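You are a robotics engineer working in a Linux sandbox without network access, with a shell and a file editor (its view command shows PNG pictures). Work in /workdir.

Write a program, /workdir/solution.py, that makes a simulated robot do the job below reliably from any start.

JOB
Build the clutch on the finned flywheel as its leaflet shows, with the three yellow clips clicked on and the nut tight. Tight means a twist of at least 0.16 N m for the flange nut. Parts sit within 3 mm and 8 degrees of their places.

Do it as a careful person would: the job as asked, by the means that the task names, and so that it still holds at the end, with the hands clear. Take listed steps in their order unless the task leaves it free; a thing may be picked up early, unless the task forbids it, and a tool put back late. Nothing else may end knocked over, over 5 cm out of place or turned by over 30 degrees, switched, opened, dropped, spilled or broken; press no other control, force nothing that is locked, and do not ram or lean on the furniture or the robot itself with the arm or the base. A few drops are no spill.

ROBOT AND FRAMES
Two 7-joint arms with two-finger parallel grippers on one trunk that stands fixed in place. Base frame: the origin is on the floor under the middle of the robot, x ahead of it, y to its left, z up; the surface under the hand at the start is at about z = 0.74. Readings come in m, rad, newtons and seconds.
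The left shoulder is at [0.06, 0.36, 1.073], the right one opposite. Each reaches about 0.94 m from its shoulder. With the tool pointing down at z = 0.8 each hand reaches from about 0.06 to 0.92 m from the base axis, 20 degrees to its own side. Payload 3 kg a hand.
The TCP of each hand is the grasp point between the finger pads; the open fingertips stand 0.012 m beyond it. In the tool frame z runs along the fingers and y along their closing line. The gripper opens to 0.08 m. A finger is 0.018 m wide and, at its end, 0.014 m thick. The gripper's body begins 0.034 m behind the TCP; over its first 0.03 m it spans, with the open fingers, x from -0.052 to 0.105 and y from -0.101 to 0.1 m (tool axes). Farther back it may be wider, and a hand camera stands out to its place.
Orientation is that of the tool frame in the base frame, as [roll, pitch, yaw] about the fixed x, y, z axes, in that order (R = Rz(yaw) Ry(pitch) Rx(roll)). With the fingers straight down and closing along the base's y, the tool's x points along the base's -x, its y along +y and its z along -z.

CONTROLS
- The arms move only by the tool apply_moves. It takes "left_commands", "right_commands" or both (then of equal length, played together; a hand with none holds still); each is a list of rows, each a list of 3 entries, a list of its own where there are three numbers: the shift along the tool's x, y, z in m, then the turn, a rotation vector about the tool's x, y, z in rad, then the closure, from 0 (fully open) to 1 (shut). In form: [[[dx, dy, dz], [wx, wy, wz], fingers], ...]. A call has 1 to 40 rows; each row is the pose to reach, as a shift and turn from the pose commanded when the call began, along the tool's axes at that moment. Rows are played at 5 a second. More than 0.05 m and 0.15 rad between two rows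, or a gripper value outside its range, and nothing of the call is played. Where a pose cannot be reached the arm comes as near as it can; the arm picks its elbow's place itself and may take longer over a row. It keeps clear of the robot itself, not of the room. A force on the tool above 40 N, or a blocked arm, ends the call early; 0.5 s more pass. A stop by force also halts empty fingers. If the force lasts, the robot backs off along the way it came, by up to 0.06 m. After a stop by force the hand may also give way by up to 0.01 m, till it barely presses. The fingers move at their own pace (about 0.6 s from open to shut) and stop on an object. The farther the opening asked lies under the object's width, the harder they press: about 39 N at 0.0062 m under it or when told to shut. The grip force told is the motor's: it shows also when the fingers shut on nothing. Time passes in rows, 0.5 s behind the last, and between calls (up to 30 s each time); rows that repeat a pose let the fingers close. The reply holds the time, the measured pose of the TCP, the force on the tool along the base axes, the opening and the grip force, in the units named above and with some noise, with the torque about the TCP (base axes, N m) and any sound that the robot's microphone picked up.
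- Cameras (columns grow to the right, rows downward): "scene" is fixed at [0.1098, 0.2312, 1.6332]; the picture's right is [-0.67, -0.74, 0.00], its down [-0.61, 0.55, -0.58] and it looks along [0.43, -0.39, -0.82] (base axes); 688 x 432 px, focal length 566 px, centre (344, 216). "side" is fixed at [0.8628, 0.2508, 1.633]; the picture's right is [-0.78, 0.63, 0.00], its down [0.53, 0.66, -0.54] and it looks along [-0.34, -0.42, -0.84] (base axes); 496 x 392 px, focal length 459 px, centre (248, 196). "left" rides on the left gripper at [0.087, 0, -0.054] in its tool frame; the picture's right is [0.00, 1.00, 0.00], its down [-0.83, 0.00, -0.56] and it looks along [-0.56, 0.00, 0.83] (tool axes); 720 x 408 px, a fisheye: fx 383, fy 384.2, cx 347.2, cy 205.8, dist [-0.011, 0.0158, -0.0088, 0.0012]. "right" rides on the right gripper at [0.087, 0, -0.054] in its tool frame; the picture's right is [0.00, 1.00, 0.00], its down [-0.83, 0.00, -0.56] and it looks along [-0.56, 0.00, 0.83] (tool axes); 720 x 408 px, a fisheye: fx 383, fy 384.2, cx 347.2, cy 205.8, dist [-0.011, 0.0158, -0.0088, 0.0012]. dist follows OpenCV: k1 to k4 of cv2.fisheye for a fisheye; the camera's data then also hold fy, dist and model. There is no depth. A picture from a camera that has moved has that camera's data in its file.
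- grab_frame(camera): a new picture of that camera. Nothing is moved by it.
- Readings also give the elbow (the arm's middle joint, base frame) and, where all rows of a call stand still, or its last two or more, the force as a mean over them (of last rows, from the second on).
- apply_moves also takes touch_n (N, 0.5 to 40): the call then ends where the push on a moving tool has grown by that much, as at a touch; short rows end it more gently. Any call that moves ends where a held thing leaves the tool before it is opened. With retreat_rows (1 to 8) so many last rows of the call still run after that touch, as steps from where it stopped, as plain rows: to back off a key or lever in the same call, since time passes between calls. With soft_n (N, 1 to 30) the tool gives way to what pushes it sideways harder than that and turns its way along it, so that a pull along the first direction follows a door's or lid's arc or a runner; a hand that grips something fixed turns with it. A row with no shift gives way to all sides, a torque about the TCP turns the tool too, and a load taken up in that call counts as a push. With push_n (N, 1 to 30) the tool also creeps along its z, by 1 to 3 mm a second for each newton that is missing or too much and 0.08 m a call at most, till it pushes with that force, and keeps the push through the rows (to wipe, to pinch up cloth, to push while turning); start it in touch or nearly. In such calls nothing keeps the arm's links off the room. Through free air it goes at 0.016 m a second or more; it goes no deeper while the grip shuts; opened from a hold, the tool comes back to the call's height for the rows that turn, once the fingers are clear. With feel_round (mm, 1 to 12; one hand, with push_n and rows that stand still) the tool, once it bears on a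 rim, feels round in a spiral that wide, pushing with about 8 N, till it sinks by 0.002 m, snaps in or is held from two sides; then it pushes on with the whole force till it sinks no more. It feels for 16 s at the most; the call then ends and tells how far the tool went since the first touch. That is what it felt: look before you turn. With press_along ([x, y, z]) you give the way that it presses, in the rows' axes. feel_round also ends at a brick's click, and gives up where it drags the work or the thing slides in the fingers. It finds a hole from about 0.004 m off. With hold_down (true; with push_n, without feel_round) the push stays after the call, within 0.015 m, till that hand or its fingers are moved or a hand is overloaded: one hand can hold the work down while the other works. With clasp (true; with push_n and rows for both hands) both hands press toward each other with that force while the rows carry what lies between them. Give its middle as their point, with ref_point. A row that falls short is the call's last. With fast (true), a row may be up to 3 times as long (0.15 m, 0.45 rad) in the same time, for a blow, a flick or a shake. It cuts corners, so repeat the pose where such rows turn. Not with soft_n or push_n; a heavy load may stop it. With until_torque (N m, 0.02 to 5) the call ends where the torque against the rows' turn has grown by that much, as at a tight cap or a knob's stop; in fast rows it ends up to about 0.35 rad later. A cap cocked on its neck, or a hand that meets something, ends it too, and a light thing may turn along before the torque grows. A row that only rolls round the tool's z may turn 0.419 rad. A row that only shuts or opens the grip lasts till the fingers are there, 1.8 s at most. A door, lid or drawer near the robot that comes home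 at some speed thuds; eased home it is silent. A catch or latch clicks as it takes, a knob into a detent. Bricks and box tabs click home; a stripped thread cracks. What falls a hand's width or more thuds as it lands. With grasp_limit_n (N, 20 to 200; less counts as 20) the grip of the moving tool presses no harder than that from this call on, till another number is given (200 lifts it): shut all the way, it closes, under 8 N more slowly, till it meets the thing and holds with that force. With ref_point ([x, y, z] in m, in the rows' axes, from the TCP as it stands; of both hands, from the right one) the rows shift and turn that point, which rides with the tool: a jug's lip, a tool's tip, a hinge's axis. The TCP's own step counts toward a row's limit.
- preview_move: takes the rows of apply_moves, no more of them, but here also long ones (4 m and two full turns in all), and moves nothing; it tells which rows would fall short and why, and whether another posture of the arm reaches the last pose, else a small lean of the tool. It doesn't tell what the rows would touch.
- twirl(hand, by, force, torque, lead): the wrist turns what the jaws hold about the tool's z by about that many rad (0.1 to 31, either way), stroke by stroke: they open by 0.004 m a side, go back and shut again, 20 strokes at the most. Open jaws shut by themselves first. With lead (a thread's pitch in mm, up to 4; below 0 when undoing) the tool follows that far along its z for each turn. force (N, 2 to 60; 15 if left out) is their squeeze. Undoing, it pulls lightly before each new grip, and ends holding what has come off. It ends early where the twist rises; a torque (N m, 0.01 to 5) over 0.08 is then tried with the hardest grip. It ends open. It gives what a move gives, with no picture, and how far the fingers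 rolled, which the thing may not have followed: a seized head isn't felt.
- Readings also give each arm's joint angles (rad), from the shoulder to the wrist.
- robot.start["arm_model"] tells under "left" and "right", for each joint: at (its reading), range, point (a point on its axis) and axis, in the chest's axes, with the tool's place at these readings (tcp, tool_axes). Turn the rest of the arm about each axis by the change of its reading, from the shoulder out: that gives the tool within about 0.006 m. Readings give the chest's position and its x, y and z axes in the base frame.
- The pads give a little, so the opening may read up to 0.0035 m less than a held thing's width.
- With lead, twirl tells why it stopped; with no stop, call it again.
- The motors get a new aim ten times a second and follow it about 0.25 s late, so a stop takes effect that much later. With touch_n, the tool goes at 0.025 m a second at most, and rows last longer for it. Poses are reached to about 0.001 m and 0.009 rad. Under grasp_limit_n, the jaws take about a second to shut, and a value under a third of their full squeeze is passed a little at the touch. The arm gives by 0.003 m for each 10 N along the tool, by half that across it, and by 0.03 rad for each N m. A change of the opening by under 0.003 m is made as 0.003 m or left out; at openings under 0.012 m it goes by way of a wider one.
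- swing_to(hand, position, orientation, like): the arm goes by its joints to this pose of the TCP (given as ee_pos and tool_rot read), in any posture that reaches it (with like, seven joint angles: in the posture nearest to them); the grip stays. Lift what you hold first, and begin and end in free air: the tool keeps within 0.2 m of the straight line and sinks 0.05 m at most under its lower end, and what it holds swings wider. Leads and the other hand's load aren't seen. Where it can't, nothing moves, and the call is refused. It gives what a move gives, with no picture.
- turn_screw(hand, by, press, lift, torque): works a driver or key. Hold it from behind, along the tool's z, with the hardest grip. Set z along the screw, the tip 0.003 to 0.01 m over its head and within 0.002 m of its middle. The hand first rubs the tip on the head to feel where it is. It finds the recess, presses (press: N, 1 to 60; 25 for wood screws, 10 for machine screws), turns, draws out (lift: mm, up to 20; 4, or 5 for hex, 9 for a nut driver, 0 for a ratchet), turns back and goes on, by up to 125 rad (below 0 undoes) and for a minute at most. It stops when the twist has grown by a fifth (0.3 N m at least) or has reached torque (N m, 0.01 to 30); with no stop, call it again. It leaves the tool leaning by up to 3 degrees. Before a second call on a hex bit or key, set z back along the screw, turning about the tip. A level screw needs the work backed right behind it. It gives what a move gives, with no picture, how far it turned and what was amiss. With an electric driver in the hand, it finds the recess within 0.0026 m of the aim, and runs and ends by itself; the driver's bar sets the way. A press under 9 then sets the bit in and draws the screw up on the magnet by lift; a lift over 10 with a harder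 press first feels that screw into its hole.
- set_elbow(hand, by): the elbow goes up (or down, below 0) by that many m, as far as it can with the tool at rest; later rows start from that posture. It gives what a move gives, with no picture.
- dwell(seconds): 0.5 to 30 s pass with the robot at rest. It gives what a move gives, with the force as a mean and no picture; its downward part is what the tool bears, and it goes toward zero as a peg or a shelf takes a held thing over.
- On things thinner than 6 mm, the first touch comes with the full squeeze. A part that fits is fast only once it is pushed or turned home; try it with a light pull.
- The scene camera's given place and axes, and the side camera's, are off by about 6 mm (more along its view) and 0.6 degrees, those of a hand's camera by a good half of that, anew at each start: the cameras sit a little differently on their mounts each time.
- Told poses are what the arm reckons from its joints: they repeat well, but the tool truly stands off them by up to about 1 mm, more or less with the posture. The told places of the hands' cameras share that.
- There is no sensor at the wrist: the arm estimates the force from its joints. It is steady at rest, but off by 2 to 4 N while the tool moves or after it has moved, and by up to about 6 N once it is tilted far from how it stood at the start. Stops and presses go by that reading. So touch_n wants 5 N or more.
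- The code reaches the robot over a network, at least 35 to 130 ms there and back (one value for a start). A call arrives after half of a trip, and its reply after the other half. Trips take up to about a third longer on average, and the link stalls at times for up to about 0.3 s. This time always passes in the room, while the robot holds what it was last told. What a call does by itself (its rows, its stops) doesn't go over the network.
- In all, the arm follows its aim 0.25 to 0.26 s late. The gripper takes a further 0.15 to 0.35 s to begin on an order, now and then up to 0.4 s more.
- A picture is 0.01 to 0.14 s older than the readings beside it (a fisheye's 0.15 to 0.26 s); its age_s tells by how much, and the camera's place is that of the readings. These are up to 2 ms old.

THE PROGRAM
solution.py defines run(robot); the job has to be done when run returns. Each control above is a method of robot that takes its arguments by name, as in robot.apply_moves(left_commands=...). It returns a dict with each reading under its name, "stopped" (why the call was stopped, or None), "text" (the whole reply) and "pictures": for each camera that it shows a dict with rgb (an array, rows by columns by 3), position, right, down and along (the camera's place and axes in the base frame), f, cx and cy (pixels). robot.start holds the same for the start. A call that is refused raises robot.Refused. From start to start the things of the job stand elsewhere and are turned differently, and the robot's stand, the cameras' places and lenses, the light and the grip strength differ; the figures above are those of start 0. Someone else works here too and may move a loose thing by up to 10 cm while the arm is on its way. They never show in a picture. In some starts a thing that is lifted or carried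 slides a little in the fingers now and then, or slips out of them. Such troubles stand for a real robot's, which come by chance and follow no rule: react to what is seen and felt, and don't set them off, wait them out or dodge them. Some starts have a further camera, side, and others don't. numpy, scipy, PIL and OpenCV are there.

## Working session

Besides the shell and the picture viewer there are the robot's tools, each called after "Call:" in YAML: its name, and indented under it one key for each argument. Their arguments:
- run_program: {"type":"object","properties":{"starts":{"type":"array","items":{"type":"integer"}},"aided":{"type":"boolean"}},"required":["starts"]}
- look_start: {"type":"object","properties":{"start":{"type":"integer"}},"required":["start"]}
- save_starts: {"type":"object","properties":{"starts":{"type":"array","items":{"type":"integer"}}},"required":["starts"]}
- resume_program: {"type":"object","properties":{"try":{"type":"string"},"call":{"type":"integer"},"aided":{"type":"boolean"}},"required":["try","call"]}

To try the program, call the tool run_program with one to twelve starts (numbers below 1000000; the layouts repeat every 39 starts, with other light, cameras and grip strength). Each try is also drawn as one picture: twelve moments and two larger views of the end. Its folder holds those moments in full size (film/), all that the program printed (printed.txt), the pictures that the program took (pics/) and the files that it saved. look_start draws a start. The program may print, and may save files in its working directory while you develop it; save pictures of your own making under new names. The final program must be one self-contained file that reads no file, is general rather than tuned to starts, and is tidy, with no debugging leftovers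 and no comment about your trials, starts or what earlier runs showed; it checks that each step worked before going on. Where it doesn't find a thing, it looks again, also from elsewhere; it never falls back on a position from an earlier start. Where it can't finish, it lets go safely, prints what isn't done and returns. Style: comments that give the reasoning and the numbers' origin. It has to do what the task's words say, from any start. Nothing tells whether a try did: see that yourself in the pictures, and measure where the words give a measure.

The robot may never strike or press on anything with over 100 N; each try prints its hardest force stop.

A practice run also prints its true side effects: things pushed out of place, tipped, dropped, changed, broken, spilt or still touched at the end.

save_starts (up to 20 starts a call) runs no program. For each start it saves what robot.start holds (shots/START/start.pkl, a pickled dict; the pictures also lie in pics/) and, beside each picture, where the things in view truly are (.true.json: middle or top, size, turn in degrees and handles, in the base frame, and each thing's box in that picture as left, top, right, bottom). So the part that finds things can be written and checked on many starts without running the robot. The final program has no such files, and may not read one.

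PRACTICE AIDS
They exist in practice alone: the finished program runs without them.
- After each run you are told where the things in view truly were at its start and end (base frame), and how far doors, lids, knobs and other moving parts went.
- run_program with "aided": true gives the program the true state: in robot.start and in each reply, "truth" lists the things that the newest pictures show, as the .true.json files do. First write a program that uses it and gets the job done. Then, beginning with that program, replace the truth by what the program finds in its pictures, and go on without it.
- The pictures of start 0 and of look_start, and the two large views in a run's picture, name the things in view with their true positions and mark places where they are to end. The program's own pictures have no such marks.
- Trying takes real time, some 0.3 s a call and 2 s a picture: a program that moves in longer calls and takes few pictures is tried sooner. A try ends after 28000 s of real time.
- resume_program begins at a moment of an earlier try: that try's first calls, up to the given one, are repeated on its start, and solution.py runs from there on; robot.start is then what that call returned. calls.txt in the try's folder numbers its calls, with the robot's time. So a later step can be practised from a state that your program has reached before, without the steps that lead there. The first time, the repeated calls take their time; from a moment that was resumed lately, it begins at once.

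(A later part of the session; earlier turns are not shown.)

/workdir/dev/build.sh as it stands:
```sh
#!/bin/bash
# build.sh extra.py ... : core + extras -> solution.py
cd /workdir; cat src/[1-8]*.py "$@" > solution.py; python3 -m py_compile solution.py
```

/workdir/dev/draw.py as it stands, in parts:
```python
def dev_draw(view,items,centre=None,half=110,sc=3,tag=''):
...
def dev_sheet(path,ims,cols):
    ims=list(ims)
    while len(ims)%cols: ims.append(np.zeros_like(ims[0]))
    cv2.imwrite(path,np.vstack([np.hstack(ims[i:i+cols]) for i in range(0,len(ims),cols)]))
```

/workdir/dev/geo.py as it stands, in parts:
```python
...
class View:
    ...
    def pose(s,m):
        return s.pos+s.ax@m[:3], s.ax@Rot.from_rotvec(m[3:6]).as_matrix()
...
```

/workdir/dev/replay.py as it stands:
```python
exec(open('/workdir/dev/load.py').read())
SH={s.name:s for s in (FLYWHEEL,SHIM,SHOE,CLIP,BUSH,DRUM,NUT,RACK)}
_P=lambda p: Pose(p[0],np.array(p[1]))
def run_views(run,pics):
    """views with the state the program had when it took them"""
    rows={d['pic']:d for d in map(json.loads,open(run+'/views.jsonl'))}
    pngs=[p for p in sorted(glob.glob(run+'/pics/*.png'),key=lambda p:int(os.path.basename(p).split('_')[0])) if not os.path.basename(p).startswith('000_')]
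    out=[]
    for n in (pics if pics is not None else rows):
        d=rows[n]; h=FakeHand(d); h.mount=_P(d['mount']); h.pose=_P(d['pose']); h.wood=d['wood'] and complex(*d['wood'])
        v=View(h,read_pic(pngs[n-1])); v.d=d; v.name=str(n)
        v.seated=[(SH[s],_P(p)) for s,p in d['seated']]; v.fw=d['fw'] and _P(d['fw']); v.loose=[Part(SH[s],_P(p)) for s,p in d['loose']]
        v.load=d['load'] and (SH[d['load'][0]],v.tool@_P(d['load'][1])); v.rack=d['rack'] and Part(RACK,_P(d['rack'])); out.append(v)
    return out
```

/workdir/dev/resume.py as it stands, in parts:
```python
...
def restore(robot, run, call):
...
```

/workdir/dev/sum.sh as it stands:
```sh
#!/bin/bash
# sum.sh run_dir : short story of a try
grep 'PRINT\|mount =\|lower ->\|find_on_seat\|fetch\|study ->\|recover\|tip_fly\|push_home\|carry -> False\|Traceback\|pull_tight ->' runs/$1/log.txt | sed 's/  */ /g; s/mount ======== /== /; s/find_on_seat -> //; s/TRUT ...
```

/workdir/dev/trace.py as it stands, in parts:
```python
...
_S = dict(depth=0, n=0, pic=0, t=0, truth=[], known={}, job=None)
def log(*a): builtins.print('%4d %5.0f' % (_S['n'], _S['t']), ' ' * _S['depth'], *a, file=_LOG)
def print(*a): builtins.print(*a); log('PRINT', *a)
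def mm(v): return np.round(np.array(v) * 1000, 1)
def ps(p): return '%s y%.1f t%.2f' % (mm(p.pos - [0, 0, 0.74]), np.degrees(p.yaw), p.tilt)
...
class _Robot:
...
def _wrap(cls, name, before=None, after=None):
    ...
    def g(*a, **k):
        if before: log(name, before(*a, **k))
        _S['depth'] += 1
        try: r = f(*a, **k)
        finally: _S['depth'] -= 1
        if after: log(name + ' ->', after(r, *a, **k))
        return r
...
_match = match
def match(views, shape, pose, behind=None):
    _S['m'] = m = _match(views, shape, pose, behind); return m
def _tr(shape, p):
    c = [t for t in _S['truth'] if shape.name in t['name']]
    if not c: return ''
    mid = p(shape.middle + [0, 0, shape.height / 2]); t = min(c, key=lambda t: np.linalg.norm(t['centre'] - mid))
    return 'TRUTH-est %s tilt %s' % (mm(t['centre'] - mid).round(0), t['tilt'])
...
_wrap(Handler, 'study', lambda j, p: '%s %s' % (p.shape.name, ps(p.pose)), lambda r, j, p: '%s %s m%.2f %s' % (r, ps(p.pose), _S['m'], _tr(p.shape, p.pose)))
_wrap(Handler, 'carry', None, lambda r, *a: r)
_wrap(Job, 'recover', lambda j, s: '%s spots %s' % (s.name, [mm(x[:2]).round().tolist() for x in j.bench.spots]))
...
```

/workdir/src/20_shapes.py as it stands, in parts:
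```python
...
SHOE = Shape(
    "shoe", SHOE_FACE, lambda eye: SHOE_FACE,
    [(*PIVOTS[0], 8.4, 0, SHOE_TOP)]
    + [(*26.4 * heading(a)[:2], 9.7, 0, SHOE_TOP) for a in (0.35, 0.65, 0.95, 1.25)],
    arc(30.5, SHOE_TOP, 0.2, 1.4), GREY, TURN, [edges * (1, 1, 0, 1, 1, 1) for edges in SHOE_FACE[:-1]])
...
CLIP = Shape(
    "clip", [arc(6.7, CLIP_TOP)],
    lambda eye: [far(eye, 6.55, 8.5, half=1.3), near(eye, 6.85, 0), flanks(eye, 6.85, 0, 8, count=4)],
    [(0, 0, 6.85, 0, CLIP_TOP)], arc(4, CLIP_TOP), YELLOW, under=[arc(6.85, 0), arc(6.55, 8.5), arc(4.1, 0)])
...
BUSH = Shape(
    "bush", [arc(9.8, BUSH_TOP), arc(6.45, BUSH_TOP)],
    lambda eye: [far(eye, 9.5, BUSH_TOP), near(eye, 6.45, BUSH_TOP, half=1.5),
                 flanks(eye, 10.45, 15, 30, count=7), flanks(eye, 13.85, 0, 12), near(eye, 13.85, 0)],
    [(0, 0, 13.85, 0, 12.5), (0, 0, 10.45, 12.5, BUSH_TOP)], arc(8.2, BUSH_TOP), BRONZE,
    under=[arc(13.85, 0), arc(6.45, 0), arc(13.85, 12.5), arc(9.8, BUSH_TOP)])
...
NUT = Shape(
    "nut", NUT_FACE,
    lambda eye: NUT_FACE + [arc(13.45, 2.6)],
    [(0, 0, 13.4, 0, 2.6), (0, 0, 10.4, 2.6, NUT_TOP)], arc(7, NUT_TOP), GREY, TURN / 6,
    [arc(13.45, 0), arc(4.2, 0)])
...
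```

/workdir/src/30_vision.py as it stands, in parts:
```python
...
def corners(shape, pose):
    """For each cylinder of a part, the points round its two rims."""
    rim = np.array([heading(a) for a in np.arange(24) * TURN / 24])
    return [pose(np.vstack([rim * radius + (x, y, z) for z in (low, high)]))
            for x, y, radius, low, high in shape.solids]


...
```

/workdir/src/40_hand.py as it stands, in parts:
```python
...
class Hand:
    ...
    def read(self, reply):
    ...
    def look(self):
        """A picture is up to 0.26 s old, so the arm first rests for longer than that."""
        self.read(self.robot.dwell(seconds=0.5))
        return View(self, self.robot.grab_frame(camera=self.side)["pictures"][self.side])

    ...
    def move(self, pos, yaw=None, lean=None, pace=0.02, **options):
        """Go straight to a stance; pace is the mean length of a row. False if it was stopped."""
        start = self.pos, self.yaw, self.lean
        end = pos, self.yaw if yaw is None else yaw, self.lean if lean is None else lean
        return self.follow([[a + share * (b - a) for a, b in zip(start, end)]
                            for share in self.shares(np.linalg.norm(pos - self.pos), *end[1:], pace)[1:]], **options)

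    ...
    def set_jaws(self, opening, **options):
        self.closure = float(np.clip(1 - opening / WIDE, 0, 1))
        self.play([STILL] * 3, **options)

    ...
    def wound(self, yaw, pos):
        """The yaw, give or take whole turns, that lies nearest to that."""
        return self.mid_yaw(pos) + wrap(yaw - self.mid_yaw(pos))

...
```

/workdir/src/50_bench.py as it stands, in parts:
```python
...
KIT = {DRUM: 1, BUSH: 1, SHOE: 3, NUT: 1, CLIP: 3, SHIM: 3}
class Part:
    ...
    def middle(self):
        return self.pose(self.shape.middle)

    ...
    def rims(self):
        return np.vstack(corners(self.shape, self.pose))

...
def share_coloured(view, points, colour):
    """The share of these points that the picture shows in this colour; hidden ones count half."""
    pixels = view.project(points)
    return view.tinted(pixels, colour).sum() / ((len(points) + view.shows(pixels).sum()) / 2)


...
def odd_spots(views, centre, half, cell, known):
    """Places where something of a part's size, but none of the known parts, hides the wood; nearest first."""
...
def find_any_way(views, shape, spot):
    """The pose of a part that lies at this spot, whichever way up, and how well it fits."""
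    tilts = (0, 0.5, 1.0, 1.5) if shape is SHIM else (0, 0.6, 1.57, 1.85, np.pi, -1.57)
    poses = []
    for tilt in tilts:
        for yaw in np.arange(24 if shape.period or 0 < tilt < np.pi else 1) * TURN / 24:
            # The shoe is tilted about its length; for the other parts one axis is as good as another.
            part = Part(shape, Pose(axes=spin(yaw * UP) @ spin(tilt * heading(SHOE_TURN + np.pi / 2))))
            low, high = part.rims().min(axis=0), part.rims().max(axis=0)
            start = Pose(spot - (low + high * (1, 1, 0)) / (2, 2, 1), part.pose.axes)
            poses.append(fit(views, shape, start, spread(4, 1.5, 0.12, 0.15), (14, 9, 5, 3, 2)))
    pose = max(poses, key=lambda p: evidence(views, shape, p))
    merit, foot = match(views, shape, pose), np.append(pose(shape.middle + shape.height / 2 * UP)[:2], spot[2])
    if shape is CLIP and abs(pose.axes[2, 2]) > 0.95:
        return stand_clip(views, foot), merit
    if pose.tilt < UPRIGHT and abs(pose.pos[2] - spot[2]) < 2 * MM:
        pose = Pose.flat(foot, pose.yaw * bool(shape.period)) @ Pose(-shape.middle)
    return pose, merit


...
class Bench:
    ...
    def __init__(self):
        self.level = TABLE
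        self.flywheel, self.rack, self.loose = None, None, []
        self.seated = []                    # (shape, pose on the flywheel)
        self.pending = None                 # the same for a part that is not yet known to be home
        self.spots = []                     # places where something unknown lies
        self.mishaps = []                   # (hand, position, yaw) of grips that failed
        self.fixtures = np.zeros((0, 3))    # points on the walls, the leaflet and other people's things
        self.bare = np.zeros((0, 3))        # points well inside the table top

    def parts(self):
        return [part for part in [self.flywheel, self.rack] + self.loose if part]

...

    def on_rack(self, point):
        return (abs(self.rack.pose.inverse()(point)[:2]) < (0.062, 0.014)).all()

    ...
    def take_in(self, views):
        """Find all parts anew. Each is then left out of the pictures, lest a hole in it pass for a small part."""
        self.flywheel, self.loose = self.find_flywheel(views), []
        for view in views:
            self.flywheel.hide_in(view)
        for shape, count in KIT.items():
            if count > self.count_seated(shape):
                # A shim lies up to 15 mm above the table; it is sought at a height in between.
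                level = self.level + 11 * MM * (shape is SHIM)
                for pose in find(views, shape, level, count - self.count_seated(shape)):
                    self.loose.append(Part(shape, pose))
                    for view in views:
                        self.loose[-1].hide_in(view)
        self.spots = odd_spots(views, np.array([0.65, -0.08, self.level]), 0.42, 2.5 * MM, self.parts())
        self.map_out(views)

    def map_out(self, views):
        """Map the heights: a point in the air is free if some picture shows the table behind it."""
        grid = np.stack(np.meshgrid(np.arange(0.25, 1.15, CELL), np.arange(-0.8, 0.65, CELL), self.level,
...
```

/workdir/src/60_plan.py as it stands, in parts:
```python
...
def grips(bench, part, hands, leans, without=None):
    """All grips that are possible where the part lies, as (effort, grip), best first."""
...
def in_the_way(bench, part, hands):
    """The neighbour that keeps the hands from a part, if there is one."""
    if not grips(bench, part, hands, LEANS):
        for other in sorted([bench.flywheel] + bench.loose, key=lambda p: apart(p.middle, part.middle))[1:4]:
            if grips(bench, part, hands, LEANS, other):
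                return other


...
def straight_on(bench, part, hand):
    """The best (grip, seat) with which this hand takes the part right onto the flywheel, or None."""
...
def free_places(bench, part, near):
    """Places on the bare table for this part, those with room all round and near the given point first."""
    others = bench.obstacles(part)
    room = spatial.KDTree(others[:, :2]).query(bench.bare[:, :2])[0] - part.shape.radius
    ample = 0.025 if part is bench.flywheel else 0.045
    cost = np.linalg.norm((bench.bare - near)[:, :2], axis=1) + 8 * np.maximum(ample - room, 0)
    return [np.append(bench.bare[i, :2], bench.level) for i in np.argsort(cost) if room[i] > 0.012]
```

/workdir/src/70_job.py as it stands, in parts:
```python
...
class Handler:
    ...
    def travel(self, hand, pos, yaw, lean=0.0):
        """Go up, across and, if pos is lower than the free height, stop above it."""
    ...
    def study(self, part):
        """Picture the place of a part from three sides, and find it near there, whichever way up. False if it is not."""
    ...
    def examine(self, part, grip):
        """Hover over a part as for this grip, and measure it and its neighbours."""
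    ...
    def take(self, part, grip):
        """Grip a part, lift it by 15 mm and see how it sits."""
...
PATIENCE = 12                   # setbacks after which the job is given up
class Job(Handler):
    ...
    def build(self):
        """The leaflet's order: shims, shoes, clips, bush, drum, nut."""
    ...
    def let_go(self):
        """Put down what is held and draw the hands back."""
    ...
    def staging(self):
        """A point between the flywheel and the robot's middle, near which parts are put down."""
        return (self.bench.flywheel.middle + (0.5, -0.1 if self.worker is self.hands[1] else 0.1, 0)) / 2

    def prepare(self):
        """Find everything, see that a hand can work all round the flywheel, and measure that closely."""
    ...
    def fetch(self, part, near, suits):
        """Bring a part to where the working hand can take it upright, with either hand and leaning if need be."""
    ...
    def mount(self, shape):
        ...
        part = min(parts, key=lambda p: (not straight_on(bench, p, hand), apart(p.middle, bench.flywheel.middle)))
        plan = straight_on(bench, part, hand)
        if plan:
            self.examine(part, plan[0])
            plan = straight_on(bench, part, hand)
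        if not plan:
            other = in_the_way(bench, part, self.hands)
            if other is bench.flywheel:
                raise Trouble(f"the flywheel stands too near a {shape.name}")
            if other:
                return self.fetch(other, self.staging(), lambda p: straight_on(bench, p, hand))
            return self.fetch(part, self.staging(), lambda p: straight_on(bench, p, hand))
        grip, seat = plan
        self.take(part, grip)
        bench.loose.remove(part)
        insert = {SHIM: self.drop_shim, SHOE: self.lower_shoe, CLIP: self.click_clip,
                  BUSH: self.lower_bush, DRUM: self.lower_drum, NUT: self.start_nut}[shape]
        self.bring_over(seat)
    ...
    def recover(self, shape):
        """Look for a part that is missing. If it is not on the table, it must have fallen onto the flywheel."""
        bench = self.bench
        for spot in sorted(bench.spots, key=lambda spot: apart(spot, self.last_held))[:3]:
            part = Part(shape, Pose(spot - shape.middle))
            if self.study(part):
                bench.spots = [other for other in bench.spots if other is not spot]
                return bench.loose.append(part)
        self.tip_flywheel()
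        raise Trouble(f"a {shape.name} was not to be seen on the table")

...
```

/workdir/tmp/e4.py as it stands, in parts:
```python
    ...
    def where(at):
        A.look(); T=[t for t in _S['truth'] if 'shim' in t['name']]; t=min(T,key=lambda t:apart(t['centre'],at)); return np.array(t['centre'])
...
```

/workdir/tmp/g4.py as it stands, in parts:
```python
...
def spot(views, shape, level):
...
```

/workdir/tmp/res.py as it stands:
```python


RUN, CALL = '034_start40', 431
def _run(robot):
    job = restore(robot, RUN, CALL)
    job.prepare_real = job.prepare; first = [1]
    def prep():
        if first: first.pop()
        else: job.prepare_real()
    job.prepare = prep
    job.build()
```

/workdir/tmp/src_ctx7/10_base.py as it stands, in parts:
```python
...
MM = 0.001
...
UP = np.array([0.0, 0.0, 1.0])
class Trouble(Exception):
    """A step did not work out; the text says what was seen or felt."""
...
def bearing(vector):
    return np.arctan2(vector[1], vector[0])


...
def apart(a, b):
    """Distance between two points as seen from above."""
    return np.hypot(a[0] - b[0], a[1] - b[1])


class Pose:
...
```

```bash
cd /workdir && wc -l solution.py; dev/sum.sh 035_start40 150 | head -32;  grep -n "truth new.*bush\|survey ->" runs/035_start40/log.txt | head -8 | cut -c1-200; grep -B12 -m1 "left the fingers" runs/035_start40/log.txt | cut -c1-150
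```

```text
2039 solution.py
 1 515 == clip
 6 525 fetch clip
 21 551 == clip
 51 585 lower -> 1.7
 59 595 clip [-0.1 0.3 1.4] y0.0 t0.00 m1.00 T[-0. -0. -2.] tilt 0
 59 595 == clip
 84 626 lower -> 1.4
 93 638 clip [-0.1 -0.3 0.9] y-0.0 t0.00 m1.00 T[ 0. 0. -1.] tilt 0
 93 638 == bush
 93 638 fetch bush
 108 660 PRINT Setback 1: the bush has left the fingers.
 153 710 == bush
 153 710 recover bush spots [[585.0, -59.0], [911.0, 17.0], [596.0, 283.0], [682.0, 324.0], [965.0, -348.0], [765.0, 322.0], [594.0, 336.0], [1024.0, 
 163 723 study -> True [585.5 -45.8 15.5] y162.3 t1.72 m0.29 T[-0. -0. -0.] tilt 97
 163 723 == bush
 163 723 fetch bush
 163 723 PRINT Setback 2: no hand can get at the bush.
 207 774 == bush
 207 774 recover bush spots [[585.0, -59.0], [875.0, -336.0], [596.0, 283.0], [682.0, 324.0], [968.0, -346.0], [765.0, 323.0], [594.0, 336.0], [1025.0
 217 787 study -> True [585.3 -46. 15.3] y163.7 t1.72 m0.31 T[-0. -0. 0.] tilt 97
 217 787 == bush
 217 787 fetch bush
 217 787 PRINT Setback 3: no hand can get at the bush.
 261 838 == bush
 261 838 recover bush spots [[585.0, -59.0], [911.0, 16.0], [862.0, -335.0], [596.0, 283.0], [683.0, 324.0], [966.0, -349.0], [765.0, 323.0], [594.0, 
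 271 850 study -> True [585.1 -45.8 15.1] y163.5 t1.72 m0.31 T[-0. -0. 0.] tilt 97
 271 850 == bush
 271 850 fetch bush
 271 850 PRINT Setback 4: no hand can get at the bush.
 315 902 == bush
 315 902 recover bush spots [[585.0, -58.0], [598.0, 40.0], [596.0, 283.0], [682.0, 324.0], [964.0, -348.0], [765.0, 323.0], [594.0, 336.0], [1048.0, 
 325 914 study -> True [585.2 -46. 15.4] y164.3 t1.72 m0.29 T[-0. -0. -0.] tilt 97
138: 107   657         truth new bronze bush [0.722, 0.051, 0.771] 17.0 0
150: 114   668        truth new bronze bush [0.584, -0.062, 0.753] -6.0 97
178: 149   702   survey -> fw [ 580.7 -129.5    0. ] y0.0 t0.00; drum [ 471. -264.]; nut [ 773. -211.]
230: 203   766   survey -> fw [ 580.8 -129.7    0. ] y0.0 t0.00; drum [ 471. -265.]; nut [ 773. -211.]
282: 257   830   survey -> fw [ 581.1 -129.5    0. ] y0.0 t0.00; drum [ 471. -265.]; nut [ 773. -212.]
334: 311   894   survey -> fw [ 580.8 -129.6    0. ] y0.0 t0.00; drum [ 471. -264.]; nut [ 773. -211.]
386: 365   959   survey -> fw [ 580.9 -129.7    0. ] y0.0 t0.00; drum [ 471. -265.]; nut [ 773. -212.]
438: 419  1022   survey -> fw [ 581.2 -129.8    0. ] y0.0 t0.00; drum [ 471. -265.]; nut [ 773. -212.]
  98   649     . l [721.5  50.7  96.8] o35.6 F [-1.4, 1.1, 1.6] Tz 0.1 e239  
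  99   650     . l [722.   50.3  59.9] o35.6 F [-3.6, -0.5, 1.2] Tz 0.1 e234  
 101   651     look -> pic 20 yaw -0.52 lean 0.00 elbow [0.33 0.23 1.2 ]
 102   652     . l [721.8  50.4  51.5] o35.6 F [-2.5, 0.0, 2.1] Tz 0.11 e234  
 103   654     . l [723.2  50.   30.4] o35.6 F [-3.6, -0.1, 1.2] Tz 0.04 e232 {'touch_n': 8} 
 104   655     . l [723.2  49.9  30.5] o20.1 F [-4.2, -0.2, 1.5] Tz 0.07 e232  
 105   656     . l [723.   50.1  45.2] o20.1 F [-4.7, 0.1, -0.1] Tz 0.15 e233  
 107   657         truth new bronze bush [0.722, 0.051, 0.771] 17.0 0
 107   657     look -> pic 21 yaw -0.52 lean 0.00 elbow [0.34 0.23 1.19]
 107   657     load bush [ 1.4 -0.  29.8] shift [ 0.5 -0.  -0.6] tilt 0.00 m0.95 TRUTH-est [ 0.  0. -0.] tilt 0
 107   657    put_down bush
 108   660      . l [541.6 -55.9  46.6] o0.0 F [-2.7, -0.9, 2.3] Tz 0.15 e192  ['stopped in row 10 (left hand): the held thing left the tool; the comm
 108   660  PRINT Setback 1: the bush has left the fingers.
```

```bash
cd /workdir && python3 - <<'EOF'
def sub(path, old, new, count=1):
    s = open(path).read()
    assert s.count(old) >= 1, (path, old[:60])
    open(path, 'w').write(s.replace(old, new, count))
p='src/50_bench.py'
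sub(p,'''    merit, foot = match(views, shape, pose), np.append(pose(shape.middle + shape.height / 2 * UP)[:2], spot[2])
''','''    inside = np.vstack([0.75 * rims + 0.25 * rims.mean(axis=0) for rims in corners(shape, pose)])
    merit = match(views, shape, pose) * any(share_coloured(view, inside, shape.colour) > 0.4 for view in views)
    foot = np.append(pose(shape.middle + shape.height / 2 * UP)[:2], spot[2])
''')
sub(p,'''        self.spots = []                     # places where something unknown lies
''','''        self.spots = []                     # places where something unknown lies
        self.foreign = []                   # such places as were seen with the whole kit accounted for
''')
sub(p,'''        self.spots = odd_spots(views, np.array([0.65, -0.08, self.level]), 0.42, 2.5 * MM, self.parts())
''','''        spots = odd_spots(views, np.array([0.65, -0.08, self.level]), 0.42, 2.5 * MM, self.parts())
        if not self.foreign and len(self.loose) + len(self.seated) == sum(KIT.values()):
            self.foreign = spots
        self.spots = [spot for spot in spots if all(apart(spot, other) > 0.02 for other in self.foreign)]
''')
sub(p,'''    def on_rack(self, point):''','''    def add(self, part):
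        """Take in a part that was so far mapped as something unknown."""
        self.loose.append(part)
        self.spots = [spot for spot in self.spots if apart(spot, part.middle) > part.shape.radius + 0.01]
        near = spatial.KDTree(part.rims()[:, :2]).query(self.fixtures[:, :2])[0] < 0.025
        self.fixtures = self.fixtures[~near | (self.fixtures[:, 2] > self.level + 0.07)]

    def on_rack(self, point):''')
p='src/70_job.py'
sub(p,'''                bench.spots = [other for other in bench.spots if other is not spot]
                return bench.loose.append(part)
''','''                return bench.add(part)
''')
sub(p,'''                raise Trouble(f"the flywheel stands too near a {shape.name}")
''','''                return self.fetch(other, other.middle, self.suits_flywheel)
''')
t = open('dev/trace.py').read()
t = t.replace("_wrap(Handler, 'carry'", """_faw = find_any_way
def find_any_way(views, shape, spot):
    r = _faw(views, shape, spot); log('  any_way', mm(spot[:2]), ps(r[0]), 'merit %.2f m%.2f' % (r[1], _match(views, shape, r[0]))); _S['m'] = r[1]; return r
_wrap(Handler, 'carry'""")
open('dev/trace.py', 'w').write(t)
EOF
sed -i "s/'034_start40', 431/'035_start40', 109/" tmp/res.py; head -3 runs/035_start40/calls.txt; sed -n '536,544p' runs/035_start40/calls.txt | cut -c1-100
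```

```text
1 1.3 s swing_to
2 2.5 s apply_moves
3 3.8 s swing_to
536 656.4 s apply_moves
537 657.4 s dwell
538 657.5 s grab_frame
539 660.2 s apply_moves
540 661.6 s apply_moves
541 662.9 s apply_moves
542 664.8 s apply_moves
543 667.3 s swing_to
544 668.3 s dwell
```

```bash
cd /workdir && cat > tmp/res.py <<'EOF'


RUN, CALL, AT, SURVEY = '035_start40', 110, 541, True
def _run(robot):
    _S['n'] = AT
    job = restore(robot, RUN, CALL)
    job.prepare_real = job.prepare; first = [] if SURVEY else [1]
    def prep():
        if first: first.pop()
        else: job.prepare_real()
    job.prepare = prep
    global PATIENCE; PATIENCE = 5
    try: job.build()
    except Trouble as t: print('gave up', t)
EOF
dev/build.sh dev/trace.py dev/resume.py tmp/res.py
```

```text
(no output)
```

Call:
resume_program:
  try: "035_start40"
  call: 541
  aided: true

```text
start 40: the program ran to its end; ended at 975 s after 225 calls; force stops 0; side effects: none; picture: runs/036_start40/film.png
truly, at the start (base frame, m): finned flywheel middle [0.654, -0.105, 0.776], turned -93.0 degrees; copper shim middle [0.595, 0.086, 0.756], turned -90.0 degrees; clutch shoe middle [0.747, 0.217, 0.746], turned 99.0 degrees; copper shim middle [0.595, 0.055, 0.747], turned -96.0 degrees; clutch shoe middle [0.511, 0.212, 0.746], turned -80.0 degrees; copper shim middle [0.595, -0.006, 0.756], turned -90.0 degrees; clutch shoe middle [0.659, 0.135, 0.746], turned 180.0 degrees; bronze bush middle [0.722, 0.05, 0.756], turned 17.0 degrees; clutch drum middle [0.472, -0.265, 0.76], turned -170.0 degrees; pivot clip middle [0.767, -0.072, 0.744], turned -21.0 degrees; pivot clip middle [0.598, -0.218, 0.744], turned -59.0 degrees; pivot clip middle [0.527, -0.176, 0.744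], turned -166.0 degrees; flange nut middle [0.774, -0.212, 0.747], turned 44.0 degrees; valve cap middle [0.595, 0.281, 0.751], turned -90.0 degrees; valve cap middle [0.595, 0.353, 0.751], turned -90.0 degrees; inlet strainer middle [0.68, 0.32, 0.766], turned -90.0 degrees
truly, at the end (base frame, m): finned flywheel middle [0.594, -0.129, 0.776], turned -115.0 degrees; clutch shoe middle [0.616, -0.124, 0.768], turned -25.0 degrees; clutch shoe middle [0.587, -0.151, 0.768], turned -146.0 degrees; copper shim middle [0.592, -0.104, 0.761], turned 4.0 degrees; clutch shoe middle [0.579, -0.112, 0.768], turned 95.0 degrees; bronze bush middle [0.594, -0.129, 0.786], turned -105.0 degrees; clutch drum middle [0.595, -0.129, 0.782], turned 178.0 degrees; pivot clip middle [0.617, -0.14, 0.778], turned 136.0 degrees; pivot clip middle [0.49, -0.121, 0.745], turned -120.0 degrees; pivot clip middle [0.592, -0.104, 0.778], turned 81.0 degrees; flange nut middle [0.594, -0.129, 0.809], turned -179.0 degrees; clutch leaflet middle [0.924, -0.12, 0.873], turned -90.0 degrees; valve cap middle [0.595, 0.353, 0.751], turned -90.0 degrees; valve cap middle [0.595, 0.425, 0.751], turned -90.0 degrees; valve cap middle [0.595, 0.281, 0.751], turned -90.0 degrees; inlet strainer middle [0.68, 0.32, 0.766], turned -90.0 degrees
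```

```bash
cd /workdir && dev/sum.sh 036_start40 150 | head -32;  grep -n "truth new.*clip\|survey ->" runs/036_start40/log.txt | head -8 | cut -c1-200; python3 - <<'EOF'
import json
for l in open('/workdir/runs/036_start40/views.jsonl'):
    d=json.loads(l)
    if d['pic'] in (1,2,3,4,9,10,11,12,13,14,15,16): print(d['pic'],[(t['centre'],t['tilt']) for t in d['truth'] if 'clip' in t['name'] or 'bush' in t['name']])
EOF
```

```text
 595 725 == bush
 615 752 lower -> 0.3
 622 760 bush [-0.4 0.1 1.4] y-0.0 t0.01 m0.84 T[ 0. 0. -1.] tilt 0
 622 760 == drum
 657 796 lower -> 17.1
 665 806 drum [-0.2 -0. 1. ] y24.5 t0.00 m0.92 T[-0. 0. -1.] tilt 0
 665 806 == nut
 688 835 lower -> 7.8
 694 848 nut [-0.1 -0.1 7.8] y39.1 t0.01 m0.88 T[-1. -0. -1.] tilt 0
 702 860 nut [-0.2 -0.3 6.5] y44.0 t0.01 m0.99 T[-1. -0. -1.] tilt 0
 709 871 nut [-0.2 -0.1 5.7] y44.9 t0.01 m0.88 T[-1. -0. -1.] tilt 0
 716 882 nut [-0.1 0. 4.9] y47.2 t0.00 m0.92 T[-0. -0. -0.] tilt 0
 723 894 nut [-0.1 -0.1 4.1] y49.5 t0.00 m0.93 T[-0. -0. -0.] tilt 0
 730 904 nut [-0.2 -0.1 3.1] y50.7 t0.01 m0.90 T[-1. -0. -1.] tilt 0
 737 916 nut [0. 0. 2.4] y50.1 t0.00 m0.87 T[-1. 0. -1.] tilt 0
 743 931 pull_tight -> False
 747 937 nut [-0. -0.1 1.7] y57.5 t0.00 m0.91 T[-1. -0. -1.] tilt 0
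 753 955 pull_tight -> False
 757 961 nut [0. 0.1 0.9] y62.9 t0.00 m0.87 T[-1. -0. -1.] tilt 0
 763 971 pull_tight -> True
32: 582   704   survey -> fw [ 580.8 -129.3    0. ] y0.0 t0.00; drum [ 471. -264.]; bush [480. -91.]; nut [ 774. -212.]
1 [([0.481, -0.091, 0.756], 0), ([0.607, -0.129, 0.778], 0), ([0.49, -0.121, 0.745], 180), ([0.569, -0.107, 0.778], 0)]
2 [([0.481, -0.091, 0.756], 0), ([0.607, -0.129, 0.778], 0), ([0.49, -0.121, 0.745], 180), ([0.569, -0.107, 0.778], 0)]
3 [([0.481, -0.091, 0.756], 0), ([0.607, -0.129, 0.778], 0), ([0.49, -0.121, 0.745], 180), ([0.569, -0.107, 0.778], 0)]
4 [([0.481, -0.091, 0.756], 0), ([0.607, -0.129, 0.778], 0), ([0.49, -0.121, 0.745], 180), ([0.569, -0.107, 0.778], 0)]
9 [([0.481, -0.091, 0.756], 0), ([0.607, -0.129, 0.778], 0), ([0.49, -0.121, 0.745], 180), ([0.569, -0.107, 0.778], 0)]
10 [([0.481, -0.091, 0.756], 0), ([0.607, -0.129, 0.778], 0), ([0.49, -0.121, 0.745], 180), ([0.569, -0.107, 0.778], 0)]
11 [([0.481, -0.091, 0.756], 0), ([0.607, -0.129, 0.778], 0), ([0.49, -0.121, 0.745], 180), ([0.569, -0.107, 0.778], 0)]
12 [([0.481, -0.091, 0.756], 0), ([0.607, -0.129, 0.778], 0), ([0.49, -0.121, 0.745], 180), ([0.569, -0.107, 0.778], 0)]
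13 [([0.481, -0.091, 0.756], 0), ([0.607, -0.129, 0.778], 0), ([0.49, -0.121, 0.745], 180), ([0.569, -0.107, 0.778], 0)]
14 [([0.481, -0.091, 0.756], 0), ([0.607, -0.129, 0.778], 0), ([0.49, -0.121, 0.745], 180), ([0.569, -0.107, 0.778], 0)]
15 [([0.481, -0.091, 0.756], 0), ([0.607, -0.129, 0.778], 0), ([0.49, -0.121, 0.745], 180), ([0.569, -0.107, 0.778], 0)]
16 [([0.481, -0.091, 0.756], 0), ([0.607, -0.129, 0.778], 0), ([0.49, -0.121, 0.745], 180), ([0.569, -0.107, 0.778], 0)]
```

```bash
cd /workdir && cat > tmp/fall.py <<'EOF'


def _run(robot):
    import random
    global PATIENCE; PATIENCE = 14
    job = Job(robot); b = job.bench; job.prepare(); hand = job.worker; where = {}
    rnd = random.Random(int(b.flywheel.middle[0] * 1000))
    for shape in (BUSH, NUT, SHOE, CLIP, SHOE):
        try:
            for part in [p for p in b.loose if p.shape is shape and not hasattr(p, 'done')]:
                opts = [g for c, g in grips(b, part, [hand], [0.3]) if g.hold.final or shape is SHOE]
                if opts: break
            else: continue
            part.done = 1; g = opts[0]
            if shape is SHOE and rnd.random() < 0.6: g = next((x for x in opts if x.hold.final), g)
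            job.examine(part, g); job.take(part, g)
            place = free_places(b, part, np.array([0.55, -0.1 * (1 if hand.side == 'right' else -1), 0.74]))[0]
            yaw = hand.wound(bearing(place - hand.shoulder) + 1.57 * hand.out * -1, place)
            job.travel(hand, place + 0.1 * UP, yaw, 0.0)
            lean = rnd.choice([-1.1, -1.25, -1.35])
            hand.move(place + (0.055 + 0.02 * rnd.random()) * UP, yaw, lean)
            hand.set_jaws(g.hold.opening + 0.01); hand.load = None
            hand.move(place + 0.12 * UP, yaw, 0.0); hand.look()
            t = min([t for t in _S['truth'] if shape.name in t['name']], key=lambda t: apart(t['centre'], place), default=None)
            print('dropped', shape.name, t and (t['centre'], t['tilt']))
            if t: part.pose = Pose(np.append(t['centre'][:2], b.level) - shape.middle); where.setdefault(shape, []).append(np.array(t['centre']))
        except Trouble as e:
            print('exp trouble', e); job.let_go()
    rec = job.recover
    def recover(shape):
        c = [w for w in where.get(shape, []) if any(apart(w, s) < 0.03 for s in b.spots)]
        if c: job.last_held = c[0]
        return rec(shape)
    job.recover = recover
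    # only right the parts; do not mount them
    ready = False
    for shape in (SHOE, CLIP, BUSH, NUT):
        for k in range(14):
            try:
                if not ready: job.prepare(); ready = True
                parts = [p for p in b.loose if p.shape is shape]
                if len(parts) < KIT[shape]: job.recover(shape); continue
                todo = [p for p in parts if not hasattr(p, 'ok') and (p.fallen or apart(p.middle, (0.55, -0.1 * (1 if hand.side == 'right' else -1))) < 0.2)]
                if not todo: break
                part = todo[0]; plan = straight_on(b, part, hand)
                if plan:
                    job.examine(part, plan[0]); plan = straight_on(b, part, hand)
                if plan: part.ok = 1; print('upright', shape.name, _tr(shape, part.pose)); continue
                other = in_the_way(b, part, job.hands)
                if other is b.flywheel: job.fetch(other, other.middle, job.suits_flywheel)
                else: job.fetch(other or part, job.staging(), lambda p: straight_on(b, p, hand))
            except Trouble as e:
                print('Setback', e); b.mishaps += [job.attempt] * bool(job.attempt); job.let_go(); ready, job.attempt = False, None
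                PATIENCE -= 1
                if PATIENCE < 8: return
    # other people's things must not pass for parts
    for t in [(0.595, 0.281), (0.68, 0.32)][:1]:
        c = min(b.foreign, key=lambda s: apart(s, t))
        for shape in (NUT, CLIP, BUSH):
            print('foreign as', shape.name, job.study(Part(shape, Pose(c))), _S['m'])
EOF
dev/build.sh dev/trace.py tmp/fall.py
```

```text
(no output)
```

Call:
run_program:
  starts: [44,46]
  aided: true

```text
start 44: the program ran to its end; ended at 812 s after 608 calls; force stops 0; side effects: none; picture: runs/037_start44/film.png
truly, at the start (base frame, m): finned flywheel middle [0.611, -0.134, 0.776], turned 2.0 degrees; copper shim middle [0.595, 0.086, 0.756], turned -90.0 degrees; clutch shoe middle [0.492, 0.102, 0.746], turned -123.0 degrees; copper shim middle [0.597, 0.041, 0.756], turned -84.0 degrees; clutch shoe middle [0.457, -0.094, 0.746], turned -85.0 degrees; copper shim middle [0.595, -0.006, 0.756], turned -90.0 degrees; clutch shoe middle [0.772, 0.186, 0.746], turned -19.0 degrees; bronze bush middle [0.729, 0.01, 0.756], turned -130.0 degrees; clutch drum middle [0.617, -0.292, 0.76], turned -80.0 degrees; pivot clip middle [0.493, -0.274, 0.744], turned 78.0 degrees; pivot clip middle [0.727, -0.112, 0.744], turned 171.0 degrees; pivot clip middle [0.727, -0.401, 0.744], turned 5.0 degrees; flange nut middle [0.683, -0.041, 0.747], turned 100.0 degrees; valve cap middle [0.595, 0.281, 0.751], turned -90.0 degrees; inlet strainer middle [0.68, 0.32, 0.766], turned -90.0 degrees; valve cap middle [0.595, 0.353, 0.751], turned -90.0 degrees
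truly, at the end (base frame, m): finned flywheel middle [0.614, -0.135, 0.776], turned 2.0 degrees; copper shim middle [0.595, 0.086, 0.756], turned -90.0 degrees; clutch shoe middle [0.5, -0.052, 0.746], turned -114.0 degrees; copper shim middle [0.597, 0.041, 0.756], turned -84.0 degrees; clutch shoe middle [0.46, -0.089, 0.754], turned 34.0 degrees; copper shim middle [0.595, -0.006, 0.756], turned -90.0 degrees; clutch shoe middle [0.772, 0.186, 0.746], turned -19.0 degrees; bronze bush middle [0.542, -0.071, 0.753], turned 68.0 degrees; clutch drum middle [0.617, -0.292, 0.76], turned -80.0 degrees; pivot clip middle [0.493, -0.274, 0.744], turned 78.0 degrees; pivot clip middle [0.518, -0.084, 0.745], turned -46.0 degrees; pivot clip middle [0.727, -0.401, 0.744], turned 5.0 degrees; flange nut middle [0.491, -0.142, 0.747], turned 47.0 degrees; valve cap middle [0.595, 0.281, 0.751], turned -90.0 degrees; clutch leaflet middle [0.924, -0.12, 0.873], turned -90.0 degrees; inlet strainer middle [0.68, 0.32, 0.766], turned -90.0 degrees
dropped bush ([0.538, -0.071, 0.753], 101)
dropped nut ([0.491, -0.142, 0.747], 180)
dropped shoe ([0.5, -0.052, 0.746], 0)
dropped clip ([0.493, -0.274, 0.744], 0)
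dropped shoe ([0.46, -0.089, 0.754], 90)
upright shoe TRUTH-est [-1.  1.  0.] tilt 0
upright clip TRUTH-est [ 1.  1. -0.] tilt 0
Setback the right hand did not get where it was sent
upright clip TRUTH-est [ 1.  0. -0.] tilt 0
Setback the bush is not where it was
upright clip TRUTH-est [ 0.  0. -0.] tilt 0
Setback the left hand did not get where it was sent
upright clip TRUTH-est [ 0.  0. -0.] tilt 0
Setback no hand can get at the clip
upright clip TRUTH-est [ 0.  1. -0.] tilt 0
Setback the left hand did not get where it was sent
upright clip TRUTH-est [ 1.  0. -0.] tilt 0
Setback the right hand did not get where it was sent
upright clip TRUTH-est [ 0.  0. -0.] tilt 0
Setback the left hand did not get where it was sent

start 46: the program ran to its end; ended at 1263 s after 926 calls; force stops 0; side effects: none; picture: runs/037_start46/film.png
truly, at the start (base frame, m): finned flywheel middle [0.633, -0.13, 0.776], turned 68.0 degrees; copper shim middle [0.595, 0.086, 0.756], turned -90.0 degrees; clutch shoe middle [0.744, -0.19, 0.746], turned 17.0 degrees; copper shim middle [0.595, 0.04, 0.756], turned -90.0 degrees; clutch shoe middle [0.718, 0.03, 0.746], turned 56.0 degrees; copper shim middle [0.601, 0.009, 0.747], turned -87.0 degrees; clutch shoe middle [0.613, 0.123, 0.746], turned -139.0 degrees; bronze bush middle [0.533, -0.113, 0.756], turned 19.0 degrees; clutch drum middle [0.691, -0.358, 0.76], turned -113.0 degrees; pivot clip middle [0.629, -0.237, 0.744], turned 54.0 degrees; pivot clip middle [0.454, -0.258, 0.744], turned 152.0 degrees; pivot clip middle [0.55, -0.277, 0.744], turned -138.0 degrees; flange nut middle [0.48, -0.002, 0.747], turned -44.0 degrees; valve cap middle [0.595, 0.281, 0.751], turned -90.0 degrees; valve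 cap middle [0.595, 0.353, 0.751], turned -90.0 degrees; inlet strainer middle [0.68, 0.32, 0.766], turned -90.0 degrees
truly, at the end (base frame, m): finned flywheel middle [0.633, -0.13, 0.776], turned 68.0 degrees; copper shim middle [0.595, 0.086, 0.756], turned -90.0 degrees; clutch shoe middle [0.744, -0.19, 0.746], turned 17.0 degrees; copper shim middle [0.595, 0.04, 0.756], turned -90.0 degrees; clutch shoe middle [0.502, -0.212, 0.746], turned 75.0 degrees; copper shim middle [0.601, 0.009, 0.747], turned -87.0 degrees; clutch shoe middle [0.458, -0.14, 0.746], turned -125.0 degrees; bronze bush middle [0.703, -0.043, 0.756], turned -41.0 degrees; clutch drum middle [0.691, -0.358, 0.76], turned -113.0 degrees; pivot clip middle [0.629, -0.237, 0.744], turned 54.0 degrees; pivot clip middle [0.438, -0.067, 0.747], turned -179.0 degrees; pivot clip middle [0.55, -0.277, 0.744], turned -138.0 degrees; flange nut middle [0.479, 0.001, 0.747], turned -62.0 degrees; valve cap middle [0.595, 0.281, 0.751], turned -90.0 degrees; valve cap middle [0.595, 0.353, 0.751], turned -90.0 degrees; inlet strainer middle [0.68, 0.32, 0.766], turned -90.0 degrees
dropped bush None
dropped nut None
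dropped shoe None
dropped clip None
dropped shoe None
upright shoe 
Setback the shoe has left the fingers
upright shoe 
Setback the shoe has left the fingers
upright shoe 
upright shoe 
upright clip 
upright clip 
Setback the right hand did not get where it was sent
upright clip 
upright clip 
Setback no hand can get at the clip
upright clip 
upright clip 
Setback the clip is not where it was
upright clip 
upright clip 
Setback no hand can get at the clip
upright bush 
upright nut TRUTH-est [0. 1. 0.] tilt 0
foreign as nut False 0.0
foreign as clip False 0.3524229074889868
foreign as bush False 0.36
```

```bash
cd /workdir; f() { grep 'PRINT\|recover\|study ->\|any_way\|take \|put_down\|locate -> False\|tip_fly\|fetch\| load ' runs/$1/log.txt | sed 's/  */ /g; s/TRUTH-est /T/' | awk '/dropped shoe/{n++} n>=2' | cut -c1-135; }; f 037_start44 | head -60
```

```text
 159 222 PRINT dropped shoe ([0.46, -0.089, 0.754], 90)
 212 291 PRINT upright shoe T[-1. 1. 0.] tilt 0
 215 295 PRINT upright clip T[ 1. 1. -0.] tilt 0
 215 295 fetch shoe
 218 300 take shoe [495.1 -30.1 0.1] y-113.6 t0.00 right yaw 1.72 lean 0.00 feel 0
 224 307 PRINT Setback the right hand did not get where it was sent
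 278 374 PRINT upright clip T[ 1. 0. -0.] tilt 0
 281 377 fetch bush
 284 382 locate -> False bush [494.4 -85.3 0.1] y0.0 t0.00 m0.40 T[46. 15. -3.] tilt 100
 294 396 any_way [460.8 -93.1] [474.9 -86.9 12.8] y115.3 t1.54 merit 0.00 m0.38
 294 396 any_way [459.2 -96.3] [471.6 -91.1 21. ] y72.5 t1.96 merit 0.00 m0.36
 294 396 study -> False [494.4 -85.3 0.1] y0.0 t0.00 m0.00 T[46. 15. -3.] tilt 100
 294 396 PRINT Setback the bush is not where it was
 347 466 PRINT upright clip T[ 0. 0. -0.] tilt 0
 350 470 fetch shoe
 354 479 take shoe [494.1 -29.4 0.1] y-113.4 t0.00 left yaw -1.42 lean -0.15 feel 0
 360 486 PRINT Setback the left hand did not get where it was sent
 413 552 PRINT upright clip T[ 0. 0. -0.] tilt 0
 413 552 fetch clip
 416 557 PRINT Setback no hand can get at the clip
 469 626 PRINT upright clip T[ 0. 1. -0.] tilt 0
 469 626 fetch clip
 473 634 take clip [519.3 -84.1 8.8] y0.0 t3.14 left yaw -0.52 lean 0.30 feel 0
 479 642 PRINT Setback the left hand did not get where it was sent
 532 708 PRINT upright clip T[ 1. 0. -0.] tilt 0
 532 708 fetch clip
 535 713 take clip [518.2 -83.3 8.8] y0.0 t3.14 right yaw -0.52 lean 0.30 feel 0
 542 725 PRINT Setback the right hand did not get where it was sent
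 596 792 PRINT upright clip T[ 0. 0. -0.] tilt 0
 596 792 fetch clip
 599 797 take clip [518.2 -83.4 8.8] y0.0 t3.14 left yaw -0.52 lean 0.30 feel 0
 607 811 PRINT Setback the left hand did not get where it was sent
```

```bash
cd /workdir && grep "survey ->" runs/037_start44/log.txt | sed -n 2,3p | cut -c1-330; grep -B3 "did not get where" runs/037_start44/log.txt | grep " \. " | cut -c1-130 | head -12; f() { grep 'PRINT\|recover\|study ->\|any_way\|take \|put_down\|locate -> False\|tip_fly\|fetch\| load ' runs/$1/log.txt | sed 's/  */ /g; s/TRUTH-est /T/' | awk '/dropped shoe/{n++} n>=2' | cut -c1-135; }; f 037_start46 | head -70
```

```text
 199   269   survey -> fw [ 613.3 -134.8    0.1] y90.0 t0.00; drum [ 616. -292.]; shoe [500. -53.]; shoe [773. 185.]; shoe [850. -10.]; clip [ 727. -401.]; clip [ 492. -274.]; clip [518. -84.]; shim [597.  42.]; shim [595.  88.]; shim [596.  -9.]
 265   354   survey -> fw [ 613.2 -135.1    0.1] y90.0 t0.00; drum [ 616. -292.]; bush [494. -85.]; shoe [500. -53.]; shoe [774. 185.]; shoe [850. -10.]; clip [ 727. -401.]; clip [ 492. -274.]; clip [518. -84.]; shim [597.  42.]; shim [595.  88.]; shim [596.  -9.]
 223   305    . r [501.7 -55.5  39.7] o60.0 F [-1.5, -0.1, 2.3] Tz -0.13 e-237  
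 224   307    . r [502.8 -54.6  32.9] o60.0 F [0.3, 1.2, 1.7] Tz -0.03 e-234 {'touch_n': 8} ['stopped in row 5 (right hand): the f
 359   484    . l [501.4 -55.1  41. ] o60.0 F [-1.5, 1.7, 0.7] Tz -0.06 e180  
 360   486    . l [502.7 -53.2  33.6] o60.0 F [-0.4, 0.5, -0.2] Tz -0.08 e177 {'touch_n': 8} ['stopped in row 4 (left hand): the f
 478   640    . l [513.3 -80.3  38. ] o23.6 F [-0.6, -1.4, 1.5] Tz 0.08 e181  
 479   642    . l [515.2 -82.1  32.6] o23.6 F [-0.7, -0.7, 2.6] Tz 0.04 e178 {'touch_n': 8} ['stopped in row 4 (left hand): the fo
 541   724    . r [513.3 -80.4  38.3] o23.8 F [-0.9, 0.2, 1.0] Tz 0.08 e-235  
 542   725    . r [515.5 -81.1  32.7] o23.8 F [-0.2, -1.6, 0.2] Tz -0.1 e-233 {'touch_n': 8} ['stopped in row 4 (right hand): the 
 606   809    . l [512.6 -79.5  37.9] o23.5 F [0.0, 0.1, 0.3] Tz 0.07 e179  
 607   811    . l [514.  -80.7  31.9] o23.5 F [-0.8, -1.7, 0.7] Tz 0.18 e176 {'touch_n': 8} ['stopped in row 4 (left hand): the fo
 159 212 PRINT dropped shoe None
 212 274 PRINT upright shoe 
 215 278 locate -> False shoe [412.6 -58.8 -0.5] y-69.4 t0.00 m0.57 
 225 293 any_way [432.7 -71.1] [413.8 -59.3 11. ] y2.7 t3.13 merit 0.97 m0.97
 225 293 any_way [436.5 -81.9] [449.6 -94.3 10.4] y169.3 t3.13 merit 0.33 m0.33
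 225 293 study -> True [413.8 -59.3 11. ] y2.7 t3.13 m0.33 
 225 293 fetch shoe
 225 293 take shoe [413.8 -59.3 11. ] y2.7 t3.13 right yaw -0.51 lean 0.40 feel 0
 236 314 load shoe [5. 1.5 2.9] shift [ 0.8 -0.4 -1.3] tilt 3.13 m0.83 
 236 314 put_down shoe
 237 316 PRINT Setback the shoe has left the fingers
 292 379 PRINT upright shoe 
 295 382 locate -> False shoe [413.1 -71. -0.5] y-89.5 t0.00 m0.54 
 305 397 any_way [426.4 -93.5] [414. -71.3 11. ] y-19.5 t3.13 merit 0.97 m0.97
 305 397 any_way [443.8 -76.2] [414.8 -70.3 10.8] y34.2 t3.10 merit 0.22 m0.22
 305 397 study -> True [414. -71.3 11. ] y-19.5 t3.13 m0.22 
 305 397 fetch shoe
 305 397 take shoe [414. -71.3 11. ] y-19.5 t3.13 right yaw -0.90 lean 0.40 feel 0
 316 417 load shoe [5.2 1.5 2.5] shift [ 0.8 -0.2 -1.2] tilt 3.13 m0.80 
 316 417 put_down shoe
 323 430 locate -> False shoe [ 471.5 -242.2 -0.5] y31.9 t0.00 m0.09 
 333 444 any_way [ 478.2 -216. ] [ 479.7 -228.4 35.3] y60.9 t1.57 merit 0.85 m0.85
 333 444 any_way [ 474.9 -229.8] [ 479.2 -229.3 35.5] y60.9 t1.58 merit 0.60 m0.60
 333 444 study -> True [ 479.7 -228.4 35.3] y60.9 t1.57 m0.60 
 333 444 fetch shoe
 333 444 take shoe [ 479.7 -228.4 35.3] y60.9 t1.57 right yaw -0.50 lean 0.40 feel 0
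 344 465 load shoe [-2.3 1.7 5. ] shift [ 0.5 1. -0.9] tilt 1.57 m0.95 
 344 465 put_down shoe
 345 468 PRINT Setback the shoe has left the fingers
 400 533 PRINT upright shoe 
 403 539 PRINT upright shoe 
 406 543 PRINT upright clip 
 409 547 PRINT upright clip 
 412 549 locate -> False clip [571.7 -12.7 -0.5] y0.0 t0.00 m0.53 
 422 561 any_way [568.3 -12.1] [572.9 -12.6 5.6] y79.2 t1.59 merit 0.86 m0.86
 422 561 any_way [594.4 -9.2] [591.2 -11.2 7.7] y0.9 t1.52 merit 0.00 m0.48
 422 561 study -> True [572.9 -12.6 5.6] y79.2 t1.59 m0.00 
 422 561 fetch clip
 422 561 take clip [572.9 -12.6 5.6] y79.2 t1.59 right yaw 2.99 lean 0.30 feel 0
 433 577 load clip [ 4.5 -0.1 9.4] shift [-4. -0.1 1.7] tilt 1.83 m0.65 
 433 577 put_down clip
 441 592 locate -> False clip [ 530. -150. -0.5] y0.0 t0.00 m0.47 
 451 606 any_way [ 532.8 -148.1] [ 536.4 -146.3 5.8] y116.9 t1.59 merit 0.77 m0.77
 451 606 any_way [521.9 -84.8] [520.1 -86.3 0.4] y22.0 t0.86 merit 0.49 m0.49
 451 606 study -> True [ 536.4 -146.3 5.8] y116.9 t1.59 m0.49 
 451 606 fetch clip
 451 606 take clip [ 536.4 -146.3 5.8] y116.9 t1.59 right yaw 3.65 lean -0.60 feel 0
 457 618 PRINT Setback the right hand did not get where it was sent
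 511 682 PRINT upright clip 
 514 685 PRINT upright clip 
 517 690 locate -> False clip [ 533.5 -148.5 -0.5] y0.0 t0.00 m0.37 
 527 704 any_way [ 532.5 -148.1] [ 536.1 -146.4 6. ] y118.4 t1.59 merit 0.80 m0.80
 527 704 any_way [522.3 -84. ] [523. -85.2 0.8] y53.3 t0.76 merit 0.47 m0.47
 527 704 study -> True [ 536.1 -146.4 6. ] y118.4 t1.59 m0.47 
 527 704 fetch clip
 527 704 take clip [ 536.1 -146.4 6. ] y118.4 t1.59 right yaw 0.52 lean 0.40 feel 0
 538 721 load clip [2.7 0.1 7.3] shift [ 3. 0.1 -2.9] tilt 1.54 m1.00 
 538 721 put_down clip
 545 736 locate -> False clip [460. -70. -0.5] y0.0 t0.00 m0.03 
 555 749 any_way [437.5 -66.9] [437.8 -71.2 5.9] y5.5 t1.52 merit 0.80 m0.80
 555 749 any_way [521. -76.9] [521.4 -76.3 5.3] y95.1 t1.42 merit 0.36 m0.36
 555 749 study -> True [437.8 -71.2 5.9] y5.5 t1.52 m0.36 
 555 749 fetch clip
 555 749 PRINT Setback no hand can get at the clip
 608 810 PRINT upright clip 
 611 813 PRINT upright clip 
 614 817 locate -> False clip [509.6 -77.4 -0.5] y-0.0 t0.00 m0.43 
 624 831 any_way [523.4 -76.8] [520.9 -76. 4.9] y28.1 t1.14 merit 0.43 m0.43
 624 831 any_way [516.7 -29.1] [518.6 -33. 5.4] y-13.9 t1.72 merit 0.00 m0.46
 624 831 study -> False [509.6 -77.4 -0.5] y-0.0 t0.00 m0.00 
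```

```bash
cd /workdir && cat > tmp/c3.py <<'EOF'
exec(open('/workdir/dev/replay.py').read())
import re
L=open('runs/037_start44/log.txt').read()
pics=[int(m.group(1)) for m in re.finditer(r'^ 2(?:1[78]|2[01]|8[7-9]|9[0-4]) .*look -> pic (\d+)',L,re.M)]
print(pics)
vs=run_views('runs/037_start44',pics[-4:])
dev_sheet('tmp/o.png',[dev_draw(v,[],None,sc=1,tag=v.name) for v in vs],2)
EOF
python3 tmp/c3.py
```

```text
[56, 76, 77, 78]
```

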